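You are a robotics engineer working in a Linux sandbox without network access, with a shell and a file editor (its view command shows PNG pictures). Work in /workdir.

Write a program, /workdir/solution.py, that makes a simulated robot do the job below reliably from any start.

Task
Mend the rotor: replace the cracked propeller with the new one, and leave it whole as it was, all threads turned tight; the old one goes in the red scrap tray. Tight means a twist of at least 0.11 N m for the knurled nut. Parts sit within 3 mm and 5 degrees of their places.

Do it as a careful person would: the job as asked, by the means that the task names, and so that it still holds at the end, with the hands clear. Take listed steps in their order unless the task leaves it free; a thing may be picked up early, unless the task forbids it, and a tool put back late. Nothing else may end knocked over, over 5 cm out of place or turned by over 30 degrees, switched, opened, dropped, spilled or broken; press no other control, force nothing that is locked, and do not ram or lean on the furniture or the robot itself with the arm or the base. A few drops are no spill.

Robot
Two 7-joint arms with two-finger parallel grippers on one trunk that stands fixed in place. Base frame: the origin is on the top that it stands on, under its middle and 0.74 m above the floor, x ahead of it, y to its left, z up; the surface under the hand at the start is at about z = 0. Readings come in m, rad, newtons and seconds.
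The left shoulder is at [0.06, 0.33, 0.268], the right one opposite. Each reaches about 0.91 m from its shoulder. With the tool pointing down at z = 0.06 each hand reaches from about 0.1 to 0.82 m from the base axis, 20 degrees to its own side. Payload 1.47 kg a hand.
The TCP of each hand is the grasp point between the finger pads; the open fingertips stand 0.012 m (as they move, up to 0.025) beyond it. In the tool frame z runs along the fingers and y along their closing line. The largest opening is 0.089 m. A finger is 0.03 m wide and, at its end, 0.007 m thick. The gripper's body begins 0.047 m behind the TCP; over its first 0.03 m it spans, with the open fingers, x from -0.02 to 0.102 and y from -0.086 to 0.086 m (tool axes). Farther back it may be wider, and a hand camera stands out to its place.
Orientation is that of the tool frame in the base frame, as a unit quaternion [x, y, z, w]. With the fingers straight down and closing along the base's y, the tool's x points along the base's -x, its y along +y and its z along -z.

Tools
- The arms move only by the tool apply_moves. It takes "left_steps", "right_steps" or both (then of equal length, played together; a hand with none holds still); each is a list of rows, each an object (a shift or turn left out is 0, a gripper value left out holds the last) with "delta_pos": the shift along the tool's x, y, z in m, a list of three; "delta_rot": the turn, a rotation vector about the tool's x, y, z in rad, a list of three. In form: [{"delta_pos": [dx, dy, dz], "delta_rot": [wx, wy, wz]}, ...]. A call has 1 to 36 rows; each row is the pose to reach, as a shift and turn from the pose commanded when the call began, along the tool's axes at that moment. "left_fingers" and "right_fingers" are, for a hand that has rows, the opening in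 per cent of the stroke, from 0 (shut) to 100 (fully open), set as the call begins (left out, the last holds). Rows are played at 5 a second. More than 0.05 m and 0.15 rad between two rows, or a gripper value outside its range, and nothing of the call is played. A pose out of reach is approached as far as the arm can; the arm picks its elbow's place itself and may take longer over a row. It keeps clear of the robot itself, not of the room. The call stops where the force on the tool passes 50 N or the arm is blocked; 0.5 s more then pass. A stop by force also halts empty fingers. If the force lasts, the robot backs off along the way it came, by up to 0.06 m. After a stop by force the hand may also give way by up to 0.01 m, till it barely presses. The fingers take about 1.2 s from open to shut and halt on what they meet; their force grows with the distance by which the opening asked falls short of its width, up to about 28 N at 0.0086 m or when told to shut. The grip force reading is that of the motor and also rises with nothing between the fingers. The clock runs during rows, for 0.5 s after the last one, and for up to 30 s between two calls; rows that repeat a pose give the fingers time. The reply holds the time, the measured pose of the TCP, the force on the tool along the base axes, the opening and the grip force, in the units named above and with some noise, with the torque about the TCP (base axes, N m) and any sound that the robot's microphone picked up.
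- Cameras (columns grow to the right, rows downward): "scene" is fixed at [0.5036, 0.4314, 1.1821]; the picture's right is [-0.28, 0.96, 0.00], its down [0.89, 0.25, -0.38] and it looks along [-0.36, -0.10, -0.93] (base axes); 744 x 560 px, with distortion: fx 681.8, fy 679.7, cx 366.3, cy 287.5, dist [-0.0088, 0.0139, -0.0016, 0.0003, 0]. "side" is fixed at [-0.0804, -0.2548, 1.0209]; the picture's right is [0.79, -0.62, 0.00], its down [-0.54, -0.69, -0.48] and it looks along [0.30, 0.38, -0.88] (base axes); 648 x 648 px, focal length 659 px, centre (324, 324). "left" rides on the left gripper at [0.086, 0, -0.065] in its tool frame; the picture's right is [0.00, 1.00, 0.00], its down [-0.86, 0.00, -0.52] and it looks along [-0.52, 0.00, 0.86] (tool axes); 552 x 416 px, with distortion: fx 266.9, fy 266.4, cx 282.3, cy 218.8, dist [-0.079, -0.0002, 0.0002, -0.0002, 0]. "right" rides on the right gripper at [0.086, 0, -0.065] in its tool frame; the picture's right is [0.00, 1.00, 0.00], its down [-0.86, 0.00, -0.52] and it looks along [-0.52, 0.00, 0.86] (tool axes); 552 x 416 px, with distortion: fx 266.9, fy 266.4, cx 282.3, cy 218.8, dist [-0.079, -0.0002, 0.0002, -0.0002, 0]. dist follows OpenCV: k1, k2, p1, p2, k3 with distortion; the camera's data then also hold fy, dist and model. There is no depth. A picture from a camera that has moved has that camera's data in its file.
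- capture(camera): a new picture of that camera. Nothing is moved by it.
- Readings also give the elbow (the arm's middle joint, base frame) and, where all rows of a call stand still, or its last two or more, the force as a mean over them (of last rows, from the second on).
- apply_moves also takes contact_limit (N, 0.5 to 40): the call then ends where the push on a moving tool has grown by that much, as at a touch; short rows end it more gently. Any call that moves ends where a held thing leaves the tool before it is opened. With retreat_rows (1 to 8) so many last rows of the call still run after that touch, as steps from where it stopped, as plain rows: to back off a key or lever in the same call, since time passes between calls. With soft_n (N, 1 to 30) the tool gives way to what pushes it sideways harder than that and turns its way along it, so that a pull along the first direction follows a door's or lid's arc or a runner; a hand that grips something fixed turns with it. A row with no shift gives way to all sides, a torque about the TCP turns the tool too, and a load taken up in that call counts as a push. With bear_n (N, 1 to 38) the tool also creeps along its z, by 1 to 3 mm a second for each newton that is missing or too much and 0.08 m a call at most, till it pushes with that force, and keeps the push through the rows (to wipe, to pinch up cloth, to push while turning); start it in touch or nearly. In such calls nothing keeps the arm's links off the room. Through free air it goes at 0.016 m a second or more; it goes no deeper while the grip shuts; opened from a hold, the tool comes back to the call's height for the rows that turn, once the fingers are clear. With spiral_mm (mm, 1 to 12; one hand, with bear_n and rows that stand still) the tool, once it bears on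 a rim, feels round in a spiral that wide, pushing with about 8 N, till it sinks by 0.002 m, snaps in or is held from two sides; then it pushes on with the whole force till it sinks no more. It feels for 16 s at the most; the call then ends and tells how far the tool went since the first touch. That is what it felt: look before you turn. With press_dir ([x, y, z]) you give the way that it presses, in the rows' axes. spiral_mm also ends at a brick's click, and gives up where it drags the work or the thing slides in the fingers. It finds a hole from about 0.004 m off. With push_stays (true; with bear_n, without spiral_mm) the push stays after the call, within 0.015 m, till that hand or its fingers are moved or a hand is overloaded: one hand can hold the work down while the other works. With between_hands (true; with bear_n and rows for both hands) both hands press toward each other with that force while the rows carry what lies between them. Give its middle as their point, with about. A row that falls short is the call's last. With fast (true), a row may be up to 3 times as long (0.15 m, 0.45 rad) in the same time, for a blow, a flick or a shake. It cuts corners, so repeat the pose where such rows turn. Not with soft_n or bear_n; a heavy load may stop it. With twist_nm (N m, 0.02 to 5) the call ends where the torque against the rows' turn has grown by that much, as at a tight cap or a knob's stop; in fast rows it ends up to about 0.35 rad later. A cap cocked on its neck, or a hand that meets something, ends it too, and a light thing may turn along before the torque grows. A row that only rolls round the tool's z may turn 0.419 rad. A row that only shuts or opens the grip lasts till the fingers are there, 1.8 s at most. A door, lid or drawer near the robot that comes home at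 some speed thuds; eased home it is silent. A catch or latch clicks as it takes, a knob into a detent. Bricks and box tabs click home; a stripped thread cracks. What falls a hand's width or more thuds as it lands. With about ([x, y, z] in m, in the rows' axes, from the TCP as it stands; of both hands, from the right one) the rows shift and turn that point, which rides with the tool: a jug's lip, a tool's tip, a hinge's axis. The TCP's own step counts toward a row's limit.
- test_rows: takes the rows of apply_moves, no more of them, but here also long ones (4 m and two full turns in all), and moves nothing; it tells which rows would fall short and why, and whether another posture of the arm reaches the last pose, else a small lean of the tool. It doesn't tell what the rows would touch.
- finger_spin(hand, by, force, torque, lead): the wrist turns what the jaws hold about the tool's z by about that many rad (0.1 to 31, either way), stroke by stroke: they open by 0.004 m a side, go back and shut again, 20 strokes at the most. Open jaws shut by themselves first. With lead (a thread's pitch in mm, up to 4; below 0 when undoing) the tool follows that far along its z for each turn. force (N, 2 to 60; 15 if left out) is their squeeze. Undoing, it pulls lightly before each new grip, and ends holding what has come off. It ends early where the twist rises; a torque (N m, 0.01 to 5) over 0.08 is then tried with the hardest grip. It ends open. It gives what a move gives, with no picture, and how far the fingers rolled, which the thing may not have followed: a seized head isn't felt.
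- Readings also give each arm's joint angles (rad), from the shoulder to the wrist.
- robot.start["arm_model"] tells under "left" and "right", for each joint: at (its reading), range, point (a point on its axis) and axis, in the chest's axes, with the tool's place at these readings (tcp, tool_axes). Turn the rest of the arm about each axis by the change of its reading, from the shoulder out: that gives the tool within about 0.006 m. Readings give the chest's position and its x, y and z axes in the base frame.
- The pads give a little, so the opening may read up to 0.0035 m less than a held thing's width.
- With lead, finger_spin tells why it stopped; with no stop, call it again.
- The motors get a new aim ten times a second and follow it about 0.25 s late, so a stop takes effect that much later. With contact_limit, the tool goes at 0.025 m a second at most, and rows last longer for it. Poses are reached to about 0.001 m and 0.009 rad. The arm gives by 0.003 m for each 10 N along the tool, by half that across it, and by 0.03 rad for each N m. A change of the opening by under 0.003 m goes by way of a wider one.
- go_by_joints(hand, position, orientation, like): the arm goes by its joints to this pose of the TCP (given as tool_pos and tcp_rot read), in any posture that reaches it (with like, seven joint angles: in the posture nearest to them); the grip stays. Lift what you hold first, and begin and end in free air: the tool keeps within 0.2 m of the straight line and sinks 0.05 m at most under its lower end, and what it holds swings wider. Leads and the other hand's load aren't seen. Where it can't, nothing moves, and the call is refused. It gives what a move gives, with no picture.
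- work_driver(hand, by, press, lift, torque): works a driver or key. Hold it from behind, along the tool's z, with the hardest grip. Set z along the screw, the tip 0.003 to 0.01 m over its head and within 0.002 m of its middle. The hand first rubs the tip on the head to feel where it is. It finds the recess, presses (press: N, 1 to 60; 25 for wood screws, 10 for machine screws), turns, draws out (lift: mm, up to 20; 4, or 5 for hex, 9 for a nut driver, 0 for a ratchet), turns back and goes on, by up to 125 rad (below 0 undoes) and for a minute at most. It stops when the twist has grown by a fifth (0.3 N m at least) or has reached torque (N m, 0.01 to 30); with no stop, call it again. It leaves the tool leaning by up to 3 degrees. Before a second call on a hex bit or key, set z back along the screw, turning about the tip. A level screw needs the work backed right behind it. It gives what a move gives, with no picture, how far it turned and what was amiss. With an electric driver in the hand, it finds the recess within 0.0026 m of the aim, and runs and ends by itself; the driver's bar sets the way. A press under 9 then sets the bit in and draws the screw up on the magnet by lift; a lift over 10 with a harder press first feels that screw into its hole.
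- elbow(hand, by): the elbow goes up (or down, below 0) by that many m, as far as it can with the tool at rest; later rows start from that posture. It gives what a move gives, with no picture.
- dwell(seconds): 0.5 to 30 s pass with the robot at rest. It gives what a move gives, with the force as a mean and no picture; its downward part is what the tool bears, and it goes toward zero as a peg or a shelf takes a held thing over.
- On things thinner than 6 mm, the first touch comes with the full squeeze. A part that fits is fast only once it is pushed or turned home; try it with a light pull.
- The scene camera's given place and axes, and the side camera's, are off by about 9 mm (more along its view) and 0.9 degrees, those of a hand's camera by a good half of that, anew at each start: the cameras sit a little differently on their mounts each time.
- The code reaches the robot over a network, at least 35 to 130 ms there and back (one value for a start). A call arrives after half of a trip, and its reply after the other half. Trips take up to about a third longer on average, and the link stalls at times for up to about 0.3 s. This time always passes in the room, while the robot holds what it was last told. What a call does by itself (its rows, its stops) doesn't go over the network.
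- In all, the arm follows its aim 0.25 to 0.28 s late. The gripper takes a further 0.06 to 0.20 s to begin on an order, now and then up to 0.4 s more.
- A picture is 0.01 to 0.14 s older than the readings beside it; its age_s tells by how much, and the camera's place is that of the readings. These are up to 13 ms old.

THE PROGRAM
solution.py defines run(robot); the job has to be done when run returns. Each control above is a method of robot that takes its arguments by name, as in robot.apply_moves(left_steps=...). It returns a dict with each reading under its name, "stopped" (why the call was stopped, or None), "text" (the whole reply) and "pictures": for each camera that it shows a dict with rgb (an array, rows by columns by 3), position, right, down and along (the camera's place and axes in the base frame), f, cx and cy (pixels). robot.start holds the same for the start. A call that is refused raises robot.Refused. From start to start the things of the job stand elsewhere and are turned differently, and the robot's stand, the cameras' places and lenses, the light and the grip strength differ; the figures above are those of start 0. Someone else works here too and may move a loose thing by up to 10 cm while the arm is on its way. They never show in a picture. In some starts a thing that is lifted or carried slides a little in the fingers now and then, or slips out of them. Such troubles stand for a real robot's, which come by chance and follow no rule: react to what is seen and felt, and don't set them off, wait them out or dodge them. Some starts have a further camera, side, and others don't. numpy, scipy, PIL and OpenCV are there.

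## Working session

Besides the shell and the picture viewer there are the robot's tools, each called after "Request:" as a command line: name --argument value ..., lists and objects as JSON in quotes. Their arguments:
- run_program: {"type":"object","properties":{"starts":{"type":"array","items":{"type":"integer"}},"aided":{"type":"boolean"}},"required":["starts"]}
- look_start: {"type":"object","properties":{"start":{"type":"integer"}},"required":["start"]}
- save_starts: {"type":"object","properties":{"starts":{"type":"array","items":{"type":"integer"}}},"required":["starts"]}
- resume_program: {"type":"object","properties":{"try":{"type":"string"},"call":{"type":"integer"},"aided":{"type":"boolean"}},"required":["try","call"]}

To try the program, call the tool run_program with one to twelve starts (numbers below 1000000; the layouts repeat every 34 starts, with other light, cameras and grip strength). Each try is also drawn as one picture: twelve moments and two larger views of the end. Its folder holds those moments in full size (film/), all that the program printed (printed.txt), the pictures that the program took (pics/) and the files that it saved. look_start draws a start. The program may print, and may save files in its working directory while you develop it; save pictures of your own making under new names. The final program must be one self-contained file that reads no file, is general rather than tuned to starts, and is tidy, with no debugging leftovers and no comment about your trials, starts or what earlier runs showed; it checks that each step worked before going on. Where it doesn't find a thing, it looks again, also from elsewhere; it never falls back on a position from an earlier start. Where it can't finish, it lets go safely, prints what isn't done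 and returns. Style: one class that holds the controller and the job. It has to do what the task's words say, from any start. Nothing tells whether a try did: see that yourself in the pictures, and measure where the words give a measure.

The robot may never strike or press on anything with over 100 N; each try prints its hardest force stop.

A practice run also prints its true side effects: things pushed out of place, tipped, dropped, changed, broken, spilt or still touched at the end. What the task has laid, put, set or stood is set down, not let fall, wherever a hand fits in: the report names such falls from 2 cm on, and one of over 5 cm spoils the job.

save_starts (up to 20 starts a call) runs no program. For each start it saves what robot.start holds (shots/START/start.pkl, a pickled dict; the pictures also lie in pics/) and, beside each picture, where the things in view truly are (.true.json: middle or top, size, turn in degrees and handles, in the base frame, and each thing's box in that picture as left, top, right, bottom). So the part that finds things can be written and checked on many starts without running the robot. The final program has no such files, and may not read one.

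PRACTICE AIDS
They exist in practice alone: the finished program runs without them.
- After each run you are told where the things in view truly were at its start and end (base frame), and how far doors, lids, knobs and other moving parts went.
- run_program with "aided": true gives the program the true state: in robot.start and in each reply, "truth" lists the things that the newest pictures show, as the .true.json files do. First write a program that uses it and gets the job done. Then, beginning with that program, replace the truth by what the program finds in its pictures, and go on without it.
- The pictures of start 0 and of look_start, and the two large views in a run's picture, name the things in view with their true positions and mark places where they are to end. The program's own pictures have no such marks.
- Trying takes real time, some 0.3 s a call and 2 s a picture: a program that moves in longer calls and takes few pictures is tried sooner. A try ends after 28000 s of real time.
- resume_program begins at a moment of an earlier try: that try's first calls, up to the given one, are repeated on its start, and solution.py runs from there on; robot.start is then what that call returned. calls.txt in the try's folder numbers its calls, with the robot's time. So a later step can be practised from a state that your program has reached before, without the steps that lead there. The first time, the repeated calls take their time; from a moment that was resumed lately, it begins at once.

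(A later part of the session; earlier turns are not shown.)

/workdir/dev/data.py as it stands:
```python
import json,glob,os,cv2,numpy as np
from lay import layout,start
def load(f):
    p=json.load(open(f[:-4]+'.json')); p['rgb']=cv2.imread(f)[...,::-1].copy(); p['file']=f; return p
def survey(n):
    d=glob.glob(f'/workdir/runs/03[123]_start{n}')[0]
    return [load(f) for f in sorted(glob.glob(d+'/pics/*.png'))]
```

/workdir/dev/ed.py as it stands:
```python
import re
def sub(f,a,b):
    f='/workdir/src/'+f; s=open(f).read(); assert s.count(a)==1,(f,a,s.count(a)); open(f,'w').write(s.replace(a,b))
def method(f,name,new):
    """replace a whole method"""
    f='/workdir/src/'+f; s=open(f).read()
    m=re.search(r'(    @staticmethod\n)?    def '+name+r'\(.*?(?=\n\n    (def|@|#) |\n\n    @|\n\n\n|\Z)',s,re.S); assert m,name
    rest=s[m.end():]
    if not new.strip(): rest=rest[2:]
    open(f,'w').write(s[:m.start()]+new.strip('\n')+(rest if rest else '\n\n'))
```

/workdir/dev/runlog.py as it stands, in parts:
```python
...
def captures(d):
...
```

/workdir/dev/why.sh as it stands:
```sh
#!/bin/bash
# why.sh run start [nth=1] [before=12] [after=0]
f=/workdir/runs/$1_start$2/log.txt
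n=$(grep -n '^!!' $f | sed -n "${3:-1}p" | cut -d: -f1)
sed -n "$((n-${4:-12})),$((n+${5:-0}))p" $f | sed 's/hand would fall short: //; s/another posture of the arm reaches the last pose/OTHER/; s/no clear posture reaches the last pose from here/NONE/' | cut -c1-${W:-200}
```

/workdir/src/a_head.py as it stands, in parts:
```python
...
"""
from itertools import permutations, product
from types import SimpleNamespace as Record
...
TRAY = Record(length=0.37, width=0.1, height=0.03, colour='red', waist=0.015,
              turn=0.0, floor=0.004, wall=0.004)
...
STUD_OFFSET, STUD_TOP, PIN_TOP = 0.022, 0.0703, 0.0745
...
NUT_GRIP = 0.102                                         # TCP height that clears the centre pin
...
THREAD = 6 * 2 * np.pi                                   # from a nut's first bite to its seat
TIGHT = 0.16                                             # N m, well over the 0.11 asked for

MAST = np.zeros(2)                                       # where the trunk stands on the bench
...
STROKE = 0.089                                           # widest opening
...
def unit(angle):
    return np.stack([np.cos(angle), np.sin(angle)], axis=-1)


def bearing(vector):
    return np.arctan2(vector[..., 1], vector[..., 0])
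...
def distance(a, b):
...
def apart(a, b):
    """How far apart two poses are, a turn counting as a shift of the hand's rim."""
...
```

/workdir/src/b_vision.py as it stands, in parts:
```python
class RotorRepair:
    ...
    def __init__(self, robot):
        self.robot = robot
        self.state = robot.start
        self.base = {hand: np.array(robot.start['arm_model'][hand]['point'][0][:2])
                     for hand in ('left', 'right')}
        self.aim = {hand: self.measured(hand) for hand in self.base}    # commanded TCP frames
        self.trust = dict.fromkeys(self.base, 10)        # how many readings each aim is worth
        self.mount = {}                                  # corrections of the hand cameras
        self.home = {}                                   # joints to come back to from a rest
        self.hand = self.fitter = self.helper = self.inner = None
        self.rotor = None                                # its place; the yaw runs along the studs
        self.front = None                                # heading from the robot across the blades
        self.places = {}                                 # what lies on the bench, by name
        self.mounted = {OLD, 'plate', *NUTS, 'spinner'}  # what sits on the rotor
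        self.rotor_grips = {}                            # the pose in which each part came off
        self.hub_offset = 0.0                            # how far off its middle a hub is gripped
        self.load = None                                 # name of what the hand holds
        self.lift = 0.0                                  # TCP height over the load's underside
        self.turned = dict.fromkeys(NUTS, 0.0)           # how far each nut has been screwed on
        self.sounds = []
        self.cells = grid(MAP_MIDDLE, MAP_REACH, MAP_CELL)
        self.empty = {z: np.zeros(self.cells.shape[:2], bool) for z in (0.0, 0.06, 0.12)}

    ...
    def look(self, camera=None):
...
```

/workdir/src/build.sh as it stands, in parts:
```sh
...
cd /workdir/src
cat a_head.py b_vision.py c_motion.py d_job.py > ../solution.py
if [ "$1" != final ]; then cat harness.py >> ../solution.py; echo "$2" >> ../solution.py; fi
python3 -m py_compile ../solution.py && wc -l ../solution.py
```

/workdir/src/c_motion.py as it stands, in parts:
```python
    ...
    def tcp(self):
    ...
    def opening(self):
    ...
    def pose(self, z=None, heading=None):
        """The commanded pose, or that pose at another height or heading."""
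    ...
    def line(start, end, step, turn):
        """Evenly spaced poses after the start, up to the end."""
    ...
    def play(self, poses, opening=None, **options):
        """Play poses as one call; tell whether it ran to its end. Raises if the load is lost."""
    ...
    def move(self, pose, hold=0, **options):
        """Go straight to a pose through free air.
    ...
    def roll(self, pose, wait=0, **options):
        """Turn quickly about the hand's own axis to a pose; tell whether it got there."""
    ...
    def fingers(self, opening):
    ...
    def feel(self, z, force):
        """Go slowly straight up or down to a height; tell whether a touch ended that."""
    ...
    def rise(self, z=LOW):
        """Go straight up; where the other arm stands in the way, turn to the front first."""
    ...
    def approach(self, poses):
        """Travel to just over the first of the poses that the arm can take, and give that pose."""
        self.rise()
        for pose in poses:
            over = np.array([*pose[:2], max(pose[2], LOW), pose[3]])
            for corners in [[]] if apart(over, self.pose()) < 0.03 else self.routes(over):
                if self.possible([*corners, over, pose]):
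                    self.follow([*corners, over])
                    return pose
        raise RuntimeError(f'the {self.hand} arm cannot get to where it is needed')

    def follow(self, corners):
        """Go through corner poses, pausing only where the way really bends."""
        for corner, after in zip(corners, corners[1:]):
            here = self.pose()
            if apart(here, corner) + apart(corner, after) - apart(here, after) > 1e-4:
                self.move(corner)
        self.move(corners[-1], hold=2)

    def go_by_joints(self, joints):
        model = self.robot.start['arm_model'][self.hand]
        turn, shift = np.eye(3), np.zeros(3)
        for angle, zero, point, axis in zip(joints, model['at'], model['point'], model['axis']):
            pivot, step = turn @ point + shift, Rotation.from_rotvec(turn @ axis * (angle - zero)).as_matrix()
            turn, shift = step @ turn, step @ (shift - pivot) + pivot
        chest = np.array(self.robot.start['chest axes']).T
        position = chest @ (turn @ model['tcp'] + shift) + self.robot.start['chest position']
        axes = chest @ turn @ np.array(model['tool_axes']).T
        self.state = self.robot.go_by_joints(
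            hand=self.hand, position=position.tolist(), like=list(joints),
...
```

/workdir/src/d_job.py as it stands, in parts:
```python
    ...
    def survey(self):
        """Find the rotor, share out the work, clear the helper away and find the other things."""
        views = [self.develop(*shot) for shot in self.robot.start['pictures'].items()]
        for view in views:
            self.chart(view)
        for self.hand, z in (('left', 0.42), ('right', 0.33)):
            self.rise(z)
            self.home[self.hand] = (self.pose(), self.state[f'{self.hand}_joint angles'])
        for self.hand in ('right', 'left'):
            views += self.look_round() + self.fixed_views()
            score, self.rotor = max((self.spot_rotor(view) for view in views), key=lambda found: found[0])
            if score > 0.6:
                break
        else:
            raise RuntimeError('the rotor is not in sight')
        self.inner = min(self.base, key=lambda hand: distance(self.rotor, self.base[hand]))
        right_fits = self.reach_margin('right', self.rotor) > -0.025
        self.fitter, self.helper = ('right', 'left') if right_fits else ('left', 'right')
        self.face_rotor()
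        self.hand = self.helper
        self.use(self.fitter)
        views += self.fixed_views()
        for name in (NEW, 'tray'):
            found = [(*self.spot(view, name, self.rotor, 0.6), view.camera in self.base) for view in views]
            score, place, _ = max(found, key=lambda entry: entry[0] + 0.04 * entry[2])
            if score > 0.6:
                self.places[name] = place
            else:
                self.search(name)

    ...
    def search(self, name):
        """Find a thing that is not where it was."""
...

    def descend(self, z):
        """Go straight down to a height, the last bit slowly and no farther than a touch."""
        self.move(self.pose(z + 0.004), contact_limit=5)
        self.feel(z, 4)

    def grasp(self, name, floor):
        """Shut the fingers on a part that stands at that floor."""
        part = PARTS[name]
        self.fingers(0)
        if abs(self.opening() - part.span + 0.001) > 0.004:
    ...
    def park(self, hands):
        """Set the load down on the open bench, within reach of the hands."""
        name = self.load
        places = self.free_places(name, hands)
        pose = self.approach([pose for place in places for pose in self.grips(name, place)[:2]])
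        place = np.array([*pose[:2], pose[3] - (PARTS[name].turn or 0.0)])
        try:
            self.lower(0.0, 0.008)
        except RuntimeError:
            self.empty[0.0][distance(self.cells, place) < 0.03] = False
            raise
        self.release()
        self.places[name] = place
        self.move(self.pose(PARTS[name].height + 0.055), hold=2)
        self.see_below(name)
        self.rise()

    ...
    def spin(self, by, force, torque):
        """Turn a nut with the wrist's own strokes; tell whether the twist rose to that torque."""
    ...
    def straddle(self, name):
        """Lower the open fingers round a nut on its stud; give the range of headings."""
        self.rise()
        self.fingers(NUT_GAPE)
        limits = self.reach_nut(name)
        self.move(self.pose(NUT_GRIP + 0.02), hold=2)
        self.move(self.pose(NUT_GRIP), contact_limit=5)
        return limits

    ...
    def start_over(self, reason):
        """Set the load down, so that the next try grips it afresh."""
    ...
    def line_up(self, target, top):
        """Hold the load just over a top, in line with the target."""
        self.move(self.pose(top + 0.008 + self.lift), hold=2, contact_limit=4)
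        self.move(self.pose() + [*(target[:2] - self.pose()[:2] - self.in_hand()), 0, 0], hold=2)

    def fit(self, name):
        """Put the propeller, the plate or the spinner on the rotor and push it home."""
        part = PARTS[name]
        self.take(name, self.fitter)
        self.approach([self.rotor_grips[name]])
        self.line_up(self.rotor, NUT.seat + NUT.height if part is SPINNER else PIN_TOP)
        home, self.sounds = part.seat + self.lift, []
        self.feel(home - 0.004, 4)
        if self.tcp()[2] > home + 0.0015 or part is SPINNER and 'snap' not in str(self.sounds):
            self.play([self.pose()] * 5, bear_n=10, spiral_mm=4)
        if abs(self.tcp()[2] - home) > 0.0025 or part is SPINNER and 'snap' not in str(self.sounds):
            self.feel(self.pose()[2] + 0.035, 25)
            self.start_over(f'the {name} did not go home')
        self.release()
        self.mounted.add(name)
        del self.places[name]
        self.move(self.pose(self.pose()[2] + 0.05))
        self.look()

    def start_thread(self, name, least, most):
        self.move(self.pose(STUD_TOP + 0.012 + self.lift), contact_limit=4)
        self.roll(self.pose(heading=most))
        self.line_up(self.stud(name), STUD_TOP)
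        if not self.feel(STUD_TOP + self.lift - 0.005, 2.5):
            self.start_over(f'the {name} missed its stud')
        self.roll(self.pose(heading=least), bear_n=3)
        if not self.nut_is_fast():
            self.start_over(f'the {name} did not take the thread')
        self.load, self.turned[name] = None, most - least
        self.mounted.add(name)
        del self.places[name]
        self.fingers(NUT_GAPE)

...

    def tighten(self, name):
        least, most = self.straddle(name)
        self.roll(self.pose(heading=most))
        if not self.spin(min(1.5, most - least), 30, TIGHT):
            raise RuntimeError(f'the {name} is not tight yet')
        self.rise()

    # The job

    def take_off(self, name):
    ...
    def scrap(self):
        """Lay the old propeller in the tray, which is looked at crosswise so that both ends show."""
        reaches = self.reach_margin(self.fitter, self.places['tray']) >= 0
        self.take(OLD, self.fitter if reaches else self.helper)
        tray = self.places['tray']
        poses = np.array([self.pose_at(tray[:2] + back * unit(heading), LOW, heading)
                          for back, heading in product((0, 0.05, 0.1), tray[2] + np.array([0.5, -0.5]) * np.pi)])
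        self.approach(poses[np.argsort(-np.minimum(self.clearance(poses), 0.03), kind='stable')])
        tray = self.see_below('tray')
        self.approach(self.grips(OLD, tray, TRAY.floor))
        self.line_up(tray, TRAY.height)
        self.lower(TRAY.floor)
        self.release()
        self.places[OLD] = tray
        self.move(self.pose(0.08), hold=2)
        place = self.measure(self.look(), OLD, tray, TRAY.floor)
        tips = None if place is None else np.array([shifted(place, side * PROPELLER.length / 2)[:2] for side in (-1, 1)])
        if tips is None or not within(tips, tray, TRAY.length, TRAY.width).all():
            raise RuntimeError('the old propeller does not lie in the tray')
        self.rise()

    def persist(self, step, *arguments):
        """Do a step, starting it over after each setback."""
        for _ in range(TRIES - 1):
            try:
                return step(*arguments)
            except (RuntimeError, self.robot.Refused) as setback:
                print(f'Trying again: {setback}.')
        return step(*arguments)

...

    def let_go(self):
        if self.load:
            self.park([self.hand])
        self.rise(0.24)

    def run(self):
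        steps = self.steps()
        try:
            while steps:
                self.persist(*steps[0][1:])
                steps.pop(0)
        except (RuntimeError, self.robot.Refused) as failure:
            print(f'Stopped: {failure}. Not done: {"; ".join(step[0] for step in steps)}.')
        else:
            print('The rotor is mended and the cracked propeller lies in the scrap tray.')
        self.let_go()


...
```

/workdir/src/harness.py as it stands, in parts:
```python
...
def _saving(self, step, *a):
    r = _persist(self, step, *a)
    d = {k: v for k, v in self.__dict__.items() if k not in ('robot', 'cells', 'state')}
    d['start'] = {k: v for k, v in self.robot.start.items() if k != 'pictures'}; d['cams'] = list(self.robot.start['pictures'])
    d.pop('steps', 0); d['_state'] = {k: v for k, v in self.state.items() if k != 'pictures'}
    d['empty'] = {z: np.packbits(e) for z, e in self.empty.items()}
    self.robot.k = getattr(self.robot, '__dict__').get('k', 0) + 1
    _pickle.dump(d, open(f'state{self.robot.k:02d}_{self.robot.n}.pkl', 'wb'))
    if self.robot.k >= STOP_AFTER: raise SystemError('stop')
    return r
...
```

View /tmp/a.png

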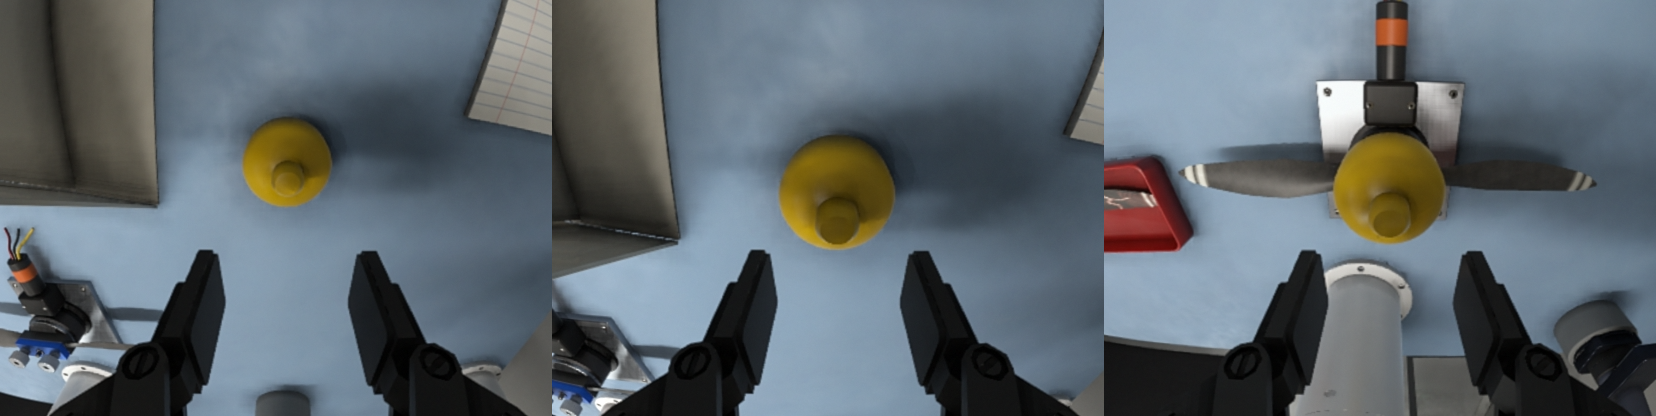

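```bash
cd /workdir; python3 - <<'E'
import sys; sys.path.insert(0,'dev')
from ed import *
method('c_motion.py','follow','''
    def follow(self, corners):
        """Go through corner poses in stages, with the elbow kept up."""
        for corner, after in zip(corners, [*corners[1:], None]):
            here = self.pose()
            if after is None or apart(here, corner) + apart(corner, after) - apart(here, after) > 1e-4:
                stages = self.line(here, corner, 0.2, 1.0)
                for stage in stages:
                    self.raise_elbow()
                    self.move(stage, hold=2 * (after is None and stage is stages[-1]))

    def raise_elbow(self):
        """Turns of the hand swing the elbow out sideways, and folding the arm then swings it wider."""
        base = self.base[self.hand]
        aside = unit(bearing(self.tcp()[:2] - base) + np.pi / 2)
        if abs((self.state[f'{self.hand}_elbow'][:2] - base) @ aside) > 0.04:
            self.state = self.robot.elbow(hand=self.hand, by=0.2)
''')
sub('d_job.py','''            self.rise(z)
            self.home''','''            self.rise(z)
            azimuth = bearing(self.tcp()[:2] - self.base[self.hand])
            self.move(self.pose(heading=azimuth + np.clip(self.pose()[3] - azimuth, -2.7, 2.7)))
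            self.home''')
method('d_job.py','descend','''
    def descend(self, z):
        """Go straight down to a height, the last bit slowly and no farther than a touch."""
        self.move(self.pose(z + 0.004), contact_limit=5)
        for _ in range(3):
            if self.feel(z, 4) or abs(self.tcp()[2] - z) < 0.0012:
                return
            self.aim[self.hand][0][2] = self.tcp()[2]
''')
method('d_job.py','lower','''
    def lower(self, floor):
        """Lower the load till it touches; tell whether that was at the floor."""
        z = floor + self.lift
        landed = (self.play(self.line(self.pose(), self.pose(z + SLIDE), 0.03, 1), contact_limit=4)
                  and self.feel(z - 0.012, 3) and self.tcp()[2] > z - 0.007)
        if not landed:
            self.rise()
        return landed
''')
sub('d_job.py','''        try:
            self.lower(0.0, 0.008)
        except RuntimeError:
            self.empty[0.0][distance(self.cells, place) < 0.03] = False
            raise
''','''        if not self.lower(0.0):
            self.empty[0.0][distance(self.cells, place) < 0.03] = False
            raise RuntimeError(f'the {name} did not come to rest on the bench')
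''')
sub('d_job.py','''        self.line_up(tray, TRAY.height)
        self.lower(TRAY.floor)
''','''        if not self.lower(TRAY.floor):
            self.start_over('the old propeller did not go into the tray')
''')
sub('d_job.py','''        self.move(self.pose(top + 0.008 + self.lift), hold=2, contact_limit=4)
''','''        self.move(self.pose(top + SLIDE + self.lift), hold=2, contact_limit=4)
''')
sub('d_job.py','''        self.move(self.pose(STUD_TOP + 0.012 + self.lift), contact_limit=4)
''','''        self.move(self.pose(PIN_TOP + SLIDE + self.lift), contact_limit=4)
''')
sub('d_job.py','''        self.move(self.pose(NUT_GRIP), contact_limit=5)
''','''        self.descend(NUT_GRIP)
''')
sub('d_job.py','''        self.move(self.pose(self.pose()[2] + 0.05))
        self.look()
''','''        self.rise()
''')
method('d_job.py','tighten','''
    def tighten(self, name):
        least, most = self.straddle(name)
        for torque in TIGHT:
            self.roll(self.pose(heading=most))
            if self.spin(min(1.5, most - least), 30, torque):
                return self.rise()
        raise RuntimeError(f'the {name} is not tight yet')
''')
sub('a_head.py','''TIGHT = 0.16                                             # N m, well over the 0.11 asked for
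''','''TIGHT = (0.16, 0.16, 0.16, 0.145, 0.13)                  # N m to try; 0.11 is asked for
SLIDE = 0.014                                            # how far a load can slide down unlost
''')
method('d_job.py','let_go','''
    def let_go(self):
        """Set down what the hand still holds and raise it clear of the work."""
        if self.load:
            with suppress(*self.setbacks):
                self.park([self.hand])
        with suppress(*self.setbacks):
            while self.load and not self.feel(self.pose()[2] - 0.05, 3):
                pass
        with suppress(*self.setbacks):
            self.load = None
            self.fingers(min(self.opening() + 0.008, STROKE))
            self.rise(0.24)
''')
sub('d_job.py','''except (RuntimeError, self.robot.Refused) as setback''','''except self.setbacks as setback''')
sub('d_job.py','''except (RuntimeError, self.robot.Refused) as failure''','''except self.setbacks as failure''')
sub('b_vision.py','''        self.state = robot.start
''','''        self.setbacks = (RuntimeError, robot.Refused)
        self.state = robot.start
''')
sub('b_vision.py','''self.hand = self.fitter = self.helper = self.inner = None''','''self.hand = 'right'                              # the hand at work
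        self.fitter = self.helper = None                 # the hand that mends, and the other
        self.inner = None                                # the arm that stands nearer the rotor''')
sub('a_head.py','from itertools','from contextlib import suppress\nfrom itertools')
sub('harness.py',"('robot', 'cells', 'state')","('robot', 'cells', 'state', 'setbacks')")
E
src/build.sh dev "TRIES=4"
```

```text
1228 ../solution.py
```

Request:
run_program --starts '[2,19,26,8,11,12,13,14,17,18,20,21]' --aided true

```text
start 2: the program ran to its end; ended at 1097 s after 590 calls; force stops 0; side effects: none; picture: runs/040_start2/film.png
truly, at the start (base frame, m): new propeller middle [0.307, -0.076, 0.007], turned -96.0 degrees; clamp plate middle [0.245, 0.3, 0.059], turned -90.0 degrees; spinner middle [0.245, 0.3, 0.091], turned -90.0 degrees; cracked propeller middle [0.245, 0.3, 0.049], turned -90.0 degrees; red scrap tray top [0.284, 0.694, 0.004], turned -76.0 degrees; rotor leaflet middle [0.528, 0.219, 0.133], turned -82.0 degrees; scrap tray middle [0.284, 0.694, 0.015], turned -76.0 degrees
truly, at the end (base frame, m): new propeller middle [0.245, 0.3, 0.049], turned -90.0 degrees; spinner middle [0.245, 0.3, 0.091], turned -91.0 degrees; cracked propeller middle [0.289, 0.693, 0.011], turned 104.0 degrees; red scrap tray top [0.284, 0.694, 0.004], turned -76.0 degrees; rotor leaflet middle [0.528, 0.219, 0.133], turned -82.0 degrees; scrap tray middle [0.284, 0.694, 0.015], turned -76.0 degrees
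The rotor is mended and the cracked propeller lies in the scrap tray.
calls 590 sim 1097 real 1017 cpu 50

start 19: the program ran to its end; ended at 1076 s after 573 calls; force stops 0; side effects: none; picture: runs/040_start19/film.png
truly, at the start (base frame, m): new propeller middle [0.251, 0.155, 0.007], turned -32.0 degrees; clamp plate middle [0.245, 0.3, 0.059], turned -90.0 degrees; spinner middle [0.245, 0.3, 0.091], turned -90.0 degrees; cracked propeller middle [0.245, 0.3, 0.049], turned -90.0 degrees; red scrap tray top [0.261, 0.738, 0.004], turned -71.0 degrees; rotor leaflet middle [0.57, 0.397, 0.133], turned -87.0 degrees; scrap tray middle [0.261, 0.738, 0.015], turned -71.0 degrees
truly, at the end (base frame, m): new propeller middle [0.245, 0.3, 0.049], turned 89.0 degrees; clamp plate middle [0.245, 0.3, 0.059], turned 90.0 degrees; spinner middle [0.245, 0.3, 0.091], turned -95.0 degrees; cracked propeller middle [0.264, 0.741, 0.011], turned 110.0 degrees; red scrap tray top [0.261, 0.738, 0.004], turned -71.0 degrees; rotor leaflet middle [0.57, 0.397, 0.133], turned -87.0 degrees; scrap tray middle [0.261, 0.738, 0.015], turned -71.0 degrees
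The rotor is mended and the cracked propeller lies in the scrap tray.
calls 573 sim 1076 real 988 cpu 50

start 26: the program ran to its end; ended at 1128 s after 622 calls; force stops 0; side effects: none; picture: runs/040_start26/film.png
truly, at the start (base frame, m): new propeller middle [0.217, -0.156, 0.007], turned 2.0 degrees; spinner middle [0.245, 0.3, 0.091], turned -90.0 degrees; cracked propeller middle [0.245, 0.3, 0.049], turned -90.0 degrees; red scrap tray top [0.267, 0.721, 0.004], turned -85.0 degrees; rotor leaflet middle [0.58, 0.302, 0.133], turned -105.0 degrees
truly, at the end (base frame, m): new propeller middle [0.245, 0.3, 0.049], turned 90.0 degrees; spinner middle [0.245, 0.3, 0.091], turned -95.0 degrees; cracked propeller middle [0.272, 0.723, 0.011], turned -85.0 degrees; red scrap tray top [0.267, 0.721, 0.004], turned -85.0 degrees; rotor leaflet middle [0.58, 0.302, 0.133], turned -105.0 degrees; scrap tray middle [0.267, 0.721, 0.015], turned -85.0 degrees
The rotor is mended and the cracked propeller lies in the scrap tray.
calls 622 sim 1128 real 1057 cpu 55

start 8: the program ran to its end; ended at 1061 s after 567 calls; force stops 0; side effects: none; picture: runs/040_start8/film.png
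truly, at the start (base frame, m): new propeller middle [0.243, -0.012, 0.007], turned -175.0 degrees; clamp plate middle [0.245, 0.3, 0.059], turned -90.0 degrees; spinner middle [0.245, 0.3, 0.091], turned -90.0 degrees; cracked propeller middle [0.245, 0.3, 0.049], turned -90.0 degrees; red scrap tray top [0.281, 0.692, 0.004], turned -103.0 degrees; rotor leaflet middle [0.552, 0.308, 0.133], turned -79.0 degrees
truly, at the end (base frame, m): new propeller middle [0.245, 0.3, 0.049], turned -90.0 degrees; spinner middle [0.245, 0.3, 0.091], turned -90.0 degrees; cracked propeller middle [0.286, 0.692, 0.011], turned -103.0 degrees; red scrap tray top [0.281, 0.692, 0.004], turned -103.0 degrees; rotor leaflet middle [0.552, 0.308, 0.133], turned -79.0 degrees; scrap tray middle [0.281, 0.692, 0.015], turned -103.0 degrees
The rotor is mended and the cracked propeller lies in the scrap tray.
calls 567 sim 1060 real 1006 cpu 50

start 11: the program ran to its end; ended at 1196 s after 635 calls; force stops 0; side effects: none; picture: runs/040_start11/film.png
truly, at the start (base frame, m): new propeller middle [0.333, -0.148, 0.007], turned -95.0 degrees; spinner middle [0.245, 0.3, 0.091], turned -90.0 degrees; cracked propeller middle [0.245, 0.3, 0.049], turned -90.0 degrees; red scrap tray top [0.268, 0.69, 0.004], turned -83.0 degrees; rotor leaflet middle [0.507, 0.27, 0.133], turned -84.0 degrees
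truly, at the end (base frame, m): new propeller middle [0.245, 0.3, 0.049], turned -91.0 degrees; spinner middle [0.245, 0.3, 0.091], turned -90.0 degrees; cracked propeller middle [0.273, 0.69, 0.011], turned 97.0 degrees; red scrap tray top [0.268, 0.69, 0.004], turned -83.0 degrees; rotor leaflet middle [0.507, 0.27, 0.133], turned -84.0 degrees; scrap tray middle [0.268, 0.69, 0.015], turned -83.0 degrees
The rotor is mended and the cracked propeller lies in the scrap tray.
calls 635 sim 1196 real 1112 cpu 53

start 12: the program ran to its end; ended at 1150 s after 609 calls; force stops 0; side effects: none; picture: runs/040_start12/film.png
truly, at the start (base frame, m): new propeller middle [0.266, -0.057, 0.007], turned 60.0 degrees; spinner middle [0.245, 0.2, 0.091], turned -90.0 degrees; cracked propeller middle [0.245, 0.2, 0.049], turned -90.0 degrees; red scrap tray top [0.178, 0.613, 0.004], turned -111.0 degrees; rotor leaflet middle [0.515, 0.229, 0.133], turned -80.0 degrees; scrap tray middle [0.178, 0.613, 0.015], turned -111.0 degrees
truly, at the end (base frame, m): new propeller middle [0.245, 0.2, 0.049], turned 90.0 degrees; clamp plate middle [0.245, 0.2, 0.059], turned -90.0 degrees; knurled nut middle [0.245, 0.222, 0.073], turned -24.0 degrees; knurled nut middle [0.245, 0.178, 0.073], turned -24.0 degrees; spinner middle [0.245, 0.2, 0.091], turned -94.0 degrees; cracked propeller middle [0.183, 0.61, 0.011], turned -111.0 degrees; red scrap tray top [0.178, 0.613, 0.004], turned -111.0 degrees; rotor leaflet middle [0.515, 0.229, 0.133], turned -80.0 degrees
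Trying again: the plate has moved.
The rotor is mended and the cracked propeller lies in the scrap tray.
calls 609 sim 1150 real 1064 cpu 55

start 13: the program ran to its end; ended at 1055 s after 576 calls; force stops 0; side effects: none; picture: runs/040_start13/film.png
truly, at the start (base frame, m): new propeller middle [0.23, 0.022, 0.007], turned -11.0 degrees; spinner middle [0.245, 0.25, 0.091], turned -90.0 degrees; cracked propeller middle [0.245, 0.25, 0.049], turned -90.0 degrees; red scrap tray top [0.3, 0.634, 0.004], turned -82.0 degrees; rotor leaflet middle [0.566, 0.187, 0.133], turned -90.0 degrees; scrap tray middle [0.3, 0.634, 0.015], turned -82.0 degrees
truly, at the end (base frame, m): new propeller middle [0.245, 0.25, 0.049], turned 89.0 degrees; clamp plate middle [0.245, 0.25, 0.059], turned -90.0 degrees; spinner middle [0.245, 0.25, 0.091], turned -97.0 degrees; cracked propeller middle [0.304, 0.635, 0.011], turned -82.0 degrees; red scrap tray top [0.3, 0.634, 0.004], turned -82.0 degrees; rotor leaflet middle [0.566, 0.187, 0.133], turned -90.0 degrees
The rotor is mended and the cracked propeller lies in the scrap tray.
calls 576 sim 1055 real 1013 cpu 51

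start 14: the program ran to its end; ended at 1085 s after 599 calls; force stops 0; side effects: none; picture: runs/040_start14/film.png
truly, at the start (base frame, m): new propeller middle [0.339, -0.09, 0.007], turned 79.0 degrees; spinner middle [0.245, 0.25, 0.091], turned -90.0 degrees; cracked propeller middle [0.245, 0.25, 0.049], turned -90.0 degrees; red scrap tray top [0.159, 0.664, 0.004], turned -79.0 degrees; rotor leaflet middle [0.572, 0.224, 0.133], turned -102.0 degrees
truly, at the end (base frame, m): new propeller middle [0.245, 0.25, 0.049], turned 90.0 degrees; clamp plate middle [0.245, 0.25, 0.059], turned -90.0 degrees; knurled nut middle [0.245, 0.272, 0.073], turned -21.0 degrees; knurled nut middle [0.245, 0.228, 0.073], turned -21.0 degrees; spinner middle [0.245, 0.25, 0.091], turned -90.0 degrees; cracked propeller middle [0.163, 0.666, 0.011], turned 101.0 degrees; red scrap tray top [0.159, 0.664, 0.004], turned -79.0 degrees; rotor leaflet middle [0.572, 0.224, 0.133], turned -102.0 degrees
Trying again: the arm was stopped on its way.
Trying again: the new propeller was not where it had been.
The rotor is mended and the cracked propeller lies in the scrap tray.
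calls 599 sim 1085 real 1009 cpu 52

start 17: the program ran to its end; ended at 1105 s after 595 calls; force stops 0; side effects: none; picture: runs/040_start17/film.png
truly, at the start (base frame, m): new propeller middle [0.211, -0.016, 0.007], turned -98.0 degrees; clamp plate middle [0.195, 0.25, 0.059], turned -90.0 degrees; spinner middle [0.195, 0.25, 0.091], turned -90.0 degrees; cracked propeller middle [0.195, 0.25, 0.049], turned -90.0 degrees; red scrap tray top [0.247, 0.674, 0.004], turned -93.0 degrees; rotor leaflet middle [0.529, 0.326, 0.133], turned -79.0 degrees; scrap tray middle [0.247, 0.674, 0.015], turned -93.0 degrees
truly, at the end (base frame, m): new propeller middle [0.195, 0.25, 0.049], turned -90.0 degrees; clamp plate middle [0.195, 0.25, 0.059], turned -90.0 degrees; spinner middle [0.195, 0.25, 0.091], turned -90.0 degrees; cracked propeller middle [0.251, 0.674, 0.011], turned -93.0 degrees; red scrap tray top [0.247, 0.674, 0.004], turned -93.0 degrees; rotor leaflet middle [0.529, 0.326, 0.133], turned -79.0 degrees; scrap tray middle [0.247, 0.674, 0.015], turned -93.0 degrees
The rotor is mended and the cracked propeller lies in the scrap tray.
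calls 595 sim 1105 real 1025 cpu 49

start 18: the program ran to its end; ended at 1181 s after 627 calls; force stops 0; side effects: none; picture: runs/040_start18/film.png
truly, at the start (base frame, m): new propeller middle [0.254, -0.045, 0.007], turned -175.0 degrees; spinner middle [0.195, 0.25, 0.091], turned -90.0 degrees; cracked propeller middle [0.195, 0.25, 0.049], turned -90.0 degrees; red scrap tray top [0.276, 0.665, 0.004], turned -72.0 degrees; rotor leaflet middle [0.52, 0.219, 0.133], turned -85.0 degrees; scrap tray middle [0.276, 0.665, 0.015], turned -72.0 degrees
truly, at the end (base frame, m): new propeller middle [0.195, 0.25, 0.049], turned -90.0 degrees; clamp plate middle [0.195, 0.25, 0.059], turned -90.0 degrees; knurled nut middle [0.195, 0.272, 0.073], turned 38.0 degrees; knurled nut middle [0.195, 0.228, 0.073], turned 40.0 degrees; spinner middle [0.195, 0.25, 0.091], turned -90.0 degrees; cracked propeller middle [0.282, 0.669, 0.011], turned -72.0 degrees; red scrap tray top [0.276, 0.665, 0.004], turned -72.0 degrees; rotor leaflet middle [0.52, 0.219, 0.133], turned -85.0 degrees
The rotor is mended and the cracked propeller lies in the scrap tray.
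calls 627 sim 1181 real 1062 cpu 52

start 20: the program ran to its end; ended at 1161 s after 635 calls; force stops 0; side effects: none; picture: runs/040_start20/film.png
truly, at the start (base frame, m): new propeller middle [0.196, -0.049, 0.007], turned -129.0 degrees; spinner middle [0.195, 0.25, 0.091], turned -90.0 degrees; cracked propeller middle [0.195, 0.25, 0.049], turned -90.0 degrees; red scrap tray top [0.133, 0.654, 0.004], turned -101.0 degrees; rotor leaflet middle [0.509, 0.347, 0.133], turned -99.0 degrees
truly, at the end (base frame, m): new propeller middle [0.195, 0.25, 0.049], turned -90.0 degrees; clamp plate middle [0.195, 0.25, 0.059], turned -90.0 degrees; knurled nut middle [0.195, 0.272, 0.073], turned 39.0 degrees; knurled nut middle [0.195, 0.228, 0.073], turned 37.0 degrees; spinner middle [0.195, 0.25, 0.091], turned -90.0 degrees; cracked propeller middle [0.134, 0.652, 0.011], turned -99.0 degrees; red scrap tray top [0.133, 0.654, 0.004], turned -101.0 degrees; rotor leaflet middle [0.509, 0.347, 0.133], turned -99.0 degrees
The rotor is mended and the cracked propeller lies in the scrap tray.
calls 635 sim 1161 real 1073 cpu 53

start 21: the program ran to its end; ended at 1247 s after 698 calls; force stops 0; side effects: none; picture: runs/040_start21/film.png
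truly, at the start (base frame, m): new propeller middle [0.246, -0.031, 0.007], turned -178.0 degrees; clamp plate middle [0.195, 0.3, 0.059], turned -90.0 degrees; spinner middle [0.195, 0.3, 0.091], turned -90.0 degrees; cracked propeller middle [0.195, 0.3, 0.049], turned -90.0 degrees; red scrap tray top [0.176, 0.712, 0.004], turned -93.0 degrees; scrap tray middle [0.176, 0.712, 0.015], turned -93.0 degrees; rotor leaflet middle [0.472, 0.341, 0.133], turned -89.0 degrees
truly, at the end (base frame, m): new propeller middle [0.195, 0.3, 0.049], turned -90.0 degrees; clamp plate middle [0.195, 0.3, 0.059], turned -89.0 degrees; spinner middle [0.195, 0.3, 0.091], turned -90.0 degrees; cracked propeller middle [0.182, 0.709, 0.011], turned 87.0 degrees; red scrap tray top [0.176, 0.712, 0.004], turned -93.0 degrees; rotor leaflet middle [0.472, 0.341, 0.133], turned -89.0 degrees; scrap tray middle [0.176, 0.712, 0.015], turned -93.0 degrees
Trying again: the arm was stopped on its way.
Trying again: the arm was stopped on its way.
The rotor is mended and the cracked propeller lies in the scrap tray.
calls 698 sim 1247 real 1200 cpu 54
```

```bash
cd /workdir; W=250 dev/why.sh 040 14 1 5 5; echo; W=250 dev/why.sh 040 21 1 7 2; echo; W=250 dev/why.sh 040 21 2 7 2; grep -c elbow runs/040_start*/calls.txt | tr '\n' ' '; grep -l leant runs/040_start*/log.txt
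```

```text
#345 capture right
   = hole_pair right [ 0.3369 -0.0899  1.3931] 0.0130 0.0200 -> [[ 0.3333 -0.1109] [ 0.3414 -0.0677]]
   = measure right new propeller [ 0.3369 -0.0899  1.3931] -> [ 0.3374 -0.0893  1.3863]
#346 t=607 R n=3  [0.3371, -0.0892, 0.0677] psi 79.7 F [-0.4, 0.2, 0.6] Mz 0.04 op 0.0435  q 0.61 -0.03 0.11 2.61 E 0.09 -0.30 0.56
#347 t=610 R n=1 {'cl': 5} [0.3376, -0.0889, 0.0337] psi 79.7 F [0.0, -0.8, 0.9] Mz 0.0 op 0.0435 ['row 1: touch'] q 0.60 0.07 0.11 2.62 E 0.12 -0.28 0.56
!! pick_up: RuntimeError the arm was stopped on its way
>> fit new propeller
>> use right
>> pick_up new propeller
#348 t=611 R n=4  [0.337, -0.0892, 0.1704] psi 79.7 F [0.7, -0.3, 1.2] Mz 0.0 op 0.0435  q 0.60 -0.28 0.11 2.50 E 0.03 -0.34 0.56
#349 t=613 R n=5 {'f': 49.44} [0.3372, -0.0891, 0.1707] psi 79.7 F [0.3, 0.4, 0.6] Mz -0.01 op 0.0435  q 0.60 -0.27 0.11 2.50 E 0.03 -0.34 0.56

#551 t=984 R n=4 {'f': 0.0} [0.1944, 0.3205, 0.1029] psi 60.0 F [-2.1, -1.4, 2.4] Mz 0.0 op 0.0213  q 1.13 0.84 0.37 1.23 E 0.15 -0.10 0.43
#552 t=986 R n=7 {'twist_nm': 0.08} [0.1948, 0.3223, 0.1027] psi -23.1 F [-1.2, 0.8, 0.3] Mz -0.1 op 0.0209 ['row 7: the torque grew by the amount asked; c=m'] q 1.30 0.81 0.11 1.22 E 0.13 -0.09 0.43
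#553 t=988 R n=5 {'f': 34.04} [0.1941, 0.3227, 0.1022] psi -23.1 F [0.4, 0.7, -0.1] Mz 0.01 op 0.0306  q 1.31 0.82 0.10 1.21 E 0.12 -0.09 0.43
>> screw_on second nut
>> use right
>> pick_up second nut
#555 t=989 R n=2  [0.1933, 0.3252, 0.1404] psi -23.1 F [1.4, -0.1, -1.2] Mz 0.01 op 0.0306 ['right hand out of reach, approached as far as the arm can: row 2 (row 2: the arm would meet the other arm; short by 0.032 m and 0.0 rad)'] q 1.31 0.79 0.10 1
!! pick_up: RuntimeError the arm was stopped on its way
>> screw_on second nut
>> use right

!! pick_up: RuntimeError the arm was stopped on its way
>> screw_on second nut
>> use right
>> pick_up second nut
#556 test_rows ['right row 1 (row 1: the arm would meet the other arm; short by 0.028 m and 0.0 rad; OTHER)']
#557 t=990 R n=3  [0.1938, 0.3234, 0.1389] psi 0.0 F [0.2, -0.6, 0.4] Mz 0.0 op 0.0306  q 1.26 0.79 0.18 1.17 E 0.13 -0.10 0.44
#558 t=991 R n=1  [0.1924, 0.3236, 0.1575] psi 0.0 F [0.1, -0.3, 0.4] Mz 0.01 op 0.0306 ['right hand out of reach, approached as far as the arm can: row 1 (row 1: the arm would meet the other arm; short by 0.013 m and 0.0 rad)'] q 1.26 0.77 0.18 1.14
!! pick_up: RuntimeError the arm was stopped on its way
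>> screw_on second nut
>> use right
runs/040_start11/calls.txt:20 runs/040_start12/calls.txt:14 runs/040_start13/calls.txt:15 runs/040_start14/calls.txt:16 runs/040_start17/calls.txt:14 runs/040_start18/calls.txt:15 runs/040_start19/calls.txt:10 runs/040_start2/calls.txt:10 runs/040_start20/calls.txt:17 runs/040_start21/calls.txt:19 runs/040_start26/calls.txt:22 runs/040_start8/calls.txt:8 
```

```bash
cd /workdir; for s in 13 19 26 12 8 14; do echo "== $s"; python3 - $s <<'E'
import re,sys
L=open(f'/workdir/runs/040_start{sys.argv[1]}/log.txt').read().split('\n'); on=False; out=[]
for l in L:
    if l.startswith(('>> take_off spinner','>> fit spinner')): on=True
    elif l.startswith('>> gauge_studs'): on=False
    if not on: continue
    m=re.search(r'spinner (\[[^\]]*\] \S+ \S+);',l)
    if m and l.startswith('   T'): out.append('T'+m.group(1))
    m=re.search(r"\{('f': [\d.]+|'bear_n.*?)\} (\[.*?\]) psi (\S+) F (\[.*?\]) Mz (\S+) op (\S+)",l)
    if m: out.append(f'{m.group(1)[:9]} psi {m.group(3)} F{m.group(4)} Mz {m.group(5)} op {m.group(6)}')
print(' | '.join(out))
E
done
```

```text
== 13
'f': 60.6 psi 57.6 F[-0.5, 1.0, 0.3] Mz -0.02 op 0.0538 | 'f': 0.0 psi 0.3 F[-1.1, -2.4, 0.7] Mz -0.02 op 0.0238 | 'f': 60.6 psi 45.2 F[0.2, 1.2, -0.7] Mz -0.03 op 0.0538 | T[0.361, 0.121, 0.028] -51.0 0 | 'f': 60.6 psi 82.1 F[-0.5, 0.6, -0.4] Mz -0.02 op 0.0536 | 'f': 0.0 psi 45.6 F[-0.3, -0.7, 0.5] Mz -0.01 op 0.0237 | 'bear_n': psi 0.3 F[0.5, -0.4, 1.4] Mz 0.01 op 0.0237 | 'f': 60.6 psi 0.3 F[-0.6, 0.1, 0.1] Mz -0.03 op 0.0537 | 'f': 69.3 psi 0.3 F[-0.1, 0.3, 0.3] Mz -0.01 op 0.0617
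== 19
'f': 60.6 psi 57.9 F[0.2, 0.3, 0.3] Mz 0.02 op 0.0539 | 'f': 0.0 psi 0.6 F[-1.1, -5.3, 1.8] Mz 0.03 op 0.0238 | 'f': 60.6 psi -29.2 F[0.4, -0.1, 0.1] Mz -0.04 op 0.054 | T[0.382, 0.201, 0.028] -120.0 0 | 'f': 60.6 psi 80.8 F[0.2, -0.5, -0.6] Mz -0.01 op 0.0537 | 'f': 0.0 psi -29.2 F[0.2, 0.4, -0.1] Mz -0.05 op 0.024 | 'f': 60.6 psi 0.5 F[-0.9, 0.2, 0.7] Mz 0.01 op 0.0545 | 'f': 70.2 psi 0.5 F[0.1, -0.1, 0.5] Mz -0.01 op 0.0625
== 26
'f': 60.6 psi 57.7 F[0.7, 0.4, 0.3] Mz 0.0 op 0.0539 | 'f': 0.0 psi 0.7 F[-0.9, -5.4, 2.7] Mz 0.0 op 0.0241 | 'f': 60.6 psi 135.4 F[-0.3, 1.0, 0.1] Mz 0.0 op 0.0542 | T[0.36, 0.161, 0.028] 40.0 0 | 'f': 60.6 psi 72.9 F[0.3, 0.3, 0.2] Mz 0.01 op 0.0536 | 'f': 0.0 psi 135.6 F[0.5, 0.2, 1.0] Mz 0.0 op 0.024 | 'bear_n': psi 0.8 F[0.7, -0.3, 1.3] Mz 0.03 op 0.024 | 'f': 60.6 psi 0.7 F[0.3, 0.7, -0.9] Mz 0.01 op 0.0546 | 'f': 70.3 psi 0.7 F[0.1, -0.4, 0.6] Mz 0.01 op 0.0621
== 12
'f': 60.6 psi 57.4 F[0.4, 0.1, 0.2] Mz 0.01 op 0.054 | 'f': 0.0 psi 0.2 F[-1.0, -3.3, 0.7] Mz -0.02 op 0.0241 | 'f': 60.6 psi 0.3 F[0.7, 0.2, -0.1] Mz 0.04 op 0.0537 | T[0.16, 0.08, 0.028] -90.0 0 | 'f': 60.6 psi 76.1 F[-0.2, 0.7, 0.1] Mz -0.02 op 0.0538 | 'f': 0.0 psi 0.3 F[0.5, 0.6, 0.6] Mz -0.05 op 0.0241 | 'bear_n': psi -1.9 F[1.2, 1.2, 0.1] Mz -0.02 op 0.0241 | 'f': 60.6 psi -1.9 F[-0.2, 0.2, -0.5] Mz -0.02 op 0.0536 | 'f': 69.2 psi -1.9 F[0.8, 0.7, -0.6] Mz -0.01 op 0.0617
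== 8
'f': 60.6 psi 57.9 F[-0.1, 0.8, -1.1] Mz -0.01 op 0.054 | 'f': 0.0 psi 0.7 F[-1.0, -3.2, 1.4] Mz 0.01 op 0.0239 | 'f': 60.6 psi -29.2 F[0.3, 0.0, -0.4] Mz 0.0 op 0.0535 | T[0.359, 0.16, 0.028] -120.0 0 | 'f': 60.6 psi 81.7 F[0.2, 0.0, 0.2] Mz 0.02 op 0.0536 | 'f': 0.0 psi -29.5 F[-0.2, -0.1, 0.4] Mz 0.01 op 0.0241 | 'f': 60.6 psi 0.5 F[-0.3, -0.2, -0.1] Mz 0.03 op 0.0539 | 'f': 69.5 psi 0.5 F[0.4, -0.2, 0.1] Mz -0.01 op 0.0616
== 14
'f': 60.6 psi 58.7 F[0.5, 0.2, -0.5] Mz 0.01 op 0.0541 | 'f': 0.0 psi 1.4 F[-1.2, -6.1, 2.3] Mz -0.02 op 0.024 | 'f': 60.6 psi 1.4 F[-0.3, 0.1, 0.3] Mz -0.02 op 0.054 | T[0.442, -0.08, 0.028] -90.0 0 | 'f': 60.6 psi 83.2 F[-0.3, -0.4, -1.0] Mz 0.02 op 0.0537 | 'f': 0.0 psi 1.1 F[0.3, 0.3, -0.3] Mz 0.04 op 0.024 | 'bear_n': psi 1.1 F[1.6, 0.4, 0.1] Mz -0.02 op 0.024 | 'f': 60.6 psi 1.1 F[-0.6, -0.1, 0.1] Mz -0.01 op 0.0535 | 'f': 69.1 psi 1.0 F[-0.5, 0.4, -0.8] Mz -0.03 op 0.0615
```

```bash
cd /workdir; python3 - <<'E'
import sys; sys.path.insert(0,'dev')
from runlog import *
import cv2
cs=captures('runs/040_start8')
for i,c in enumerate(cs): print(i,c['call'],c['cam'],c['step'][3:30],c['file'].split('/')[-1],end=' | ')
E
```

```text
0 6 right survey 006_right.png | 1 9 right survey 010_right.png | 2 12 right survey 013_right.png | 3 15 right survey 017_right.png | 4 16 scene survey 018_scene.png | 5 17 side survey 019_side.png | 6 21 scene use right 024_scene.png | 7 22 side use right 025_side.png | 8 28 right gauge_rotor 033_right.png | 9 35 right gauge_rotor 041_right.png | 10 38 right gauge_rotor 044_right.png | 11 41 right gauge_rotor 048_right.png | 12 44 right gauge_rotor 051_right.png | 13 47 right gauge_rotor 055_right.png | 14 63 right lower 0.0000 075_right.png | 15 70 right gauge_studs 084_right.png | 16 73 right gauge_studs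 087_right.png | 17 76 right gauge_studs 091_right.png | 18 79 right gauge_studs 094_right.png | 19 82 right gauge_studs 098_right.png | 20 148 right lower 0.0000 177_right.png | 21 212 right lower 0.0000 249_right.png | 22 234 right lower 0.0000 273_right.png | 23 255 right lower 0.0000 295_right.png | 24 271 left pick_up cracked propeller 312_left.png | 25 274 left pick_up cracked propeller 315_left.png | 26 277 left pick_up cracked propeller 318_left.png | 27 280 left pick_up cracked propeller 322_left.png | 28 283 left pick_up cracked propeller 325_left.png | 29 286 left pick_up cracked propeller 328_left.png | 30 289 left pick_up cracked propeller 331_left.png | 31 293 left pick_up cracked propeller 335_left.png | 32 305 left draw_out [ 0.3789 -0.0797   348_left.png | 33 313 left lower 0.0040 356_left.png | 34 327 right pick_up new propeller 371_right.png | 35 329 right pick_up new propeller 373_right.png | 36 334 right pick_up new propeller 378_right.png | 37 342 right draw_out [ 0.2436 -0.0129   387_right.png | 38 357 right pick_up plate 403_right.png | 39 359 right pick_up plate 405_right.png | 40 364 right pick_up plate 410_right.png | 41 374 right grasp plate 0.0000 421_right.png | 42 385 right pick_up first nut 432_right.png | 43 387 right pick_up first nut 434_right.png | 44 391 right pick_up first nut 439_right.png | 45 402 right start_thread first nut -1.5 450_right.png | 46 453 right pick_up second nut 504_right.png | 47 455 right pick_up second nut 506_right.png | 48 459 right pick_up second nut 510_right.png | 49 470 right start_thread second nut -1. 521_right.png | 50 549 right pick_up spinner 604_right.png | 51 551 right pick_up spinner 606_right.png | 
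```

```bash
cd /workdir; python3 - <<'E'
import cv2,numpy as np
ims=[]
for n in (91,403,405,421,432,434,439,450,521):
    im=cv2.imread(f'runs/040_start8/pics/{n:03d}_right.png'); ims.append(im)
cv2.imwrite('/tmp/a.png',np.vstack([np.hstack(ims[i:i+3]) for i in (0,3,6)]))
E
```

```text
(no output)
```

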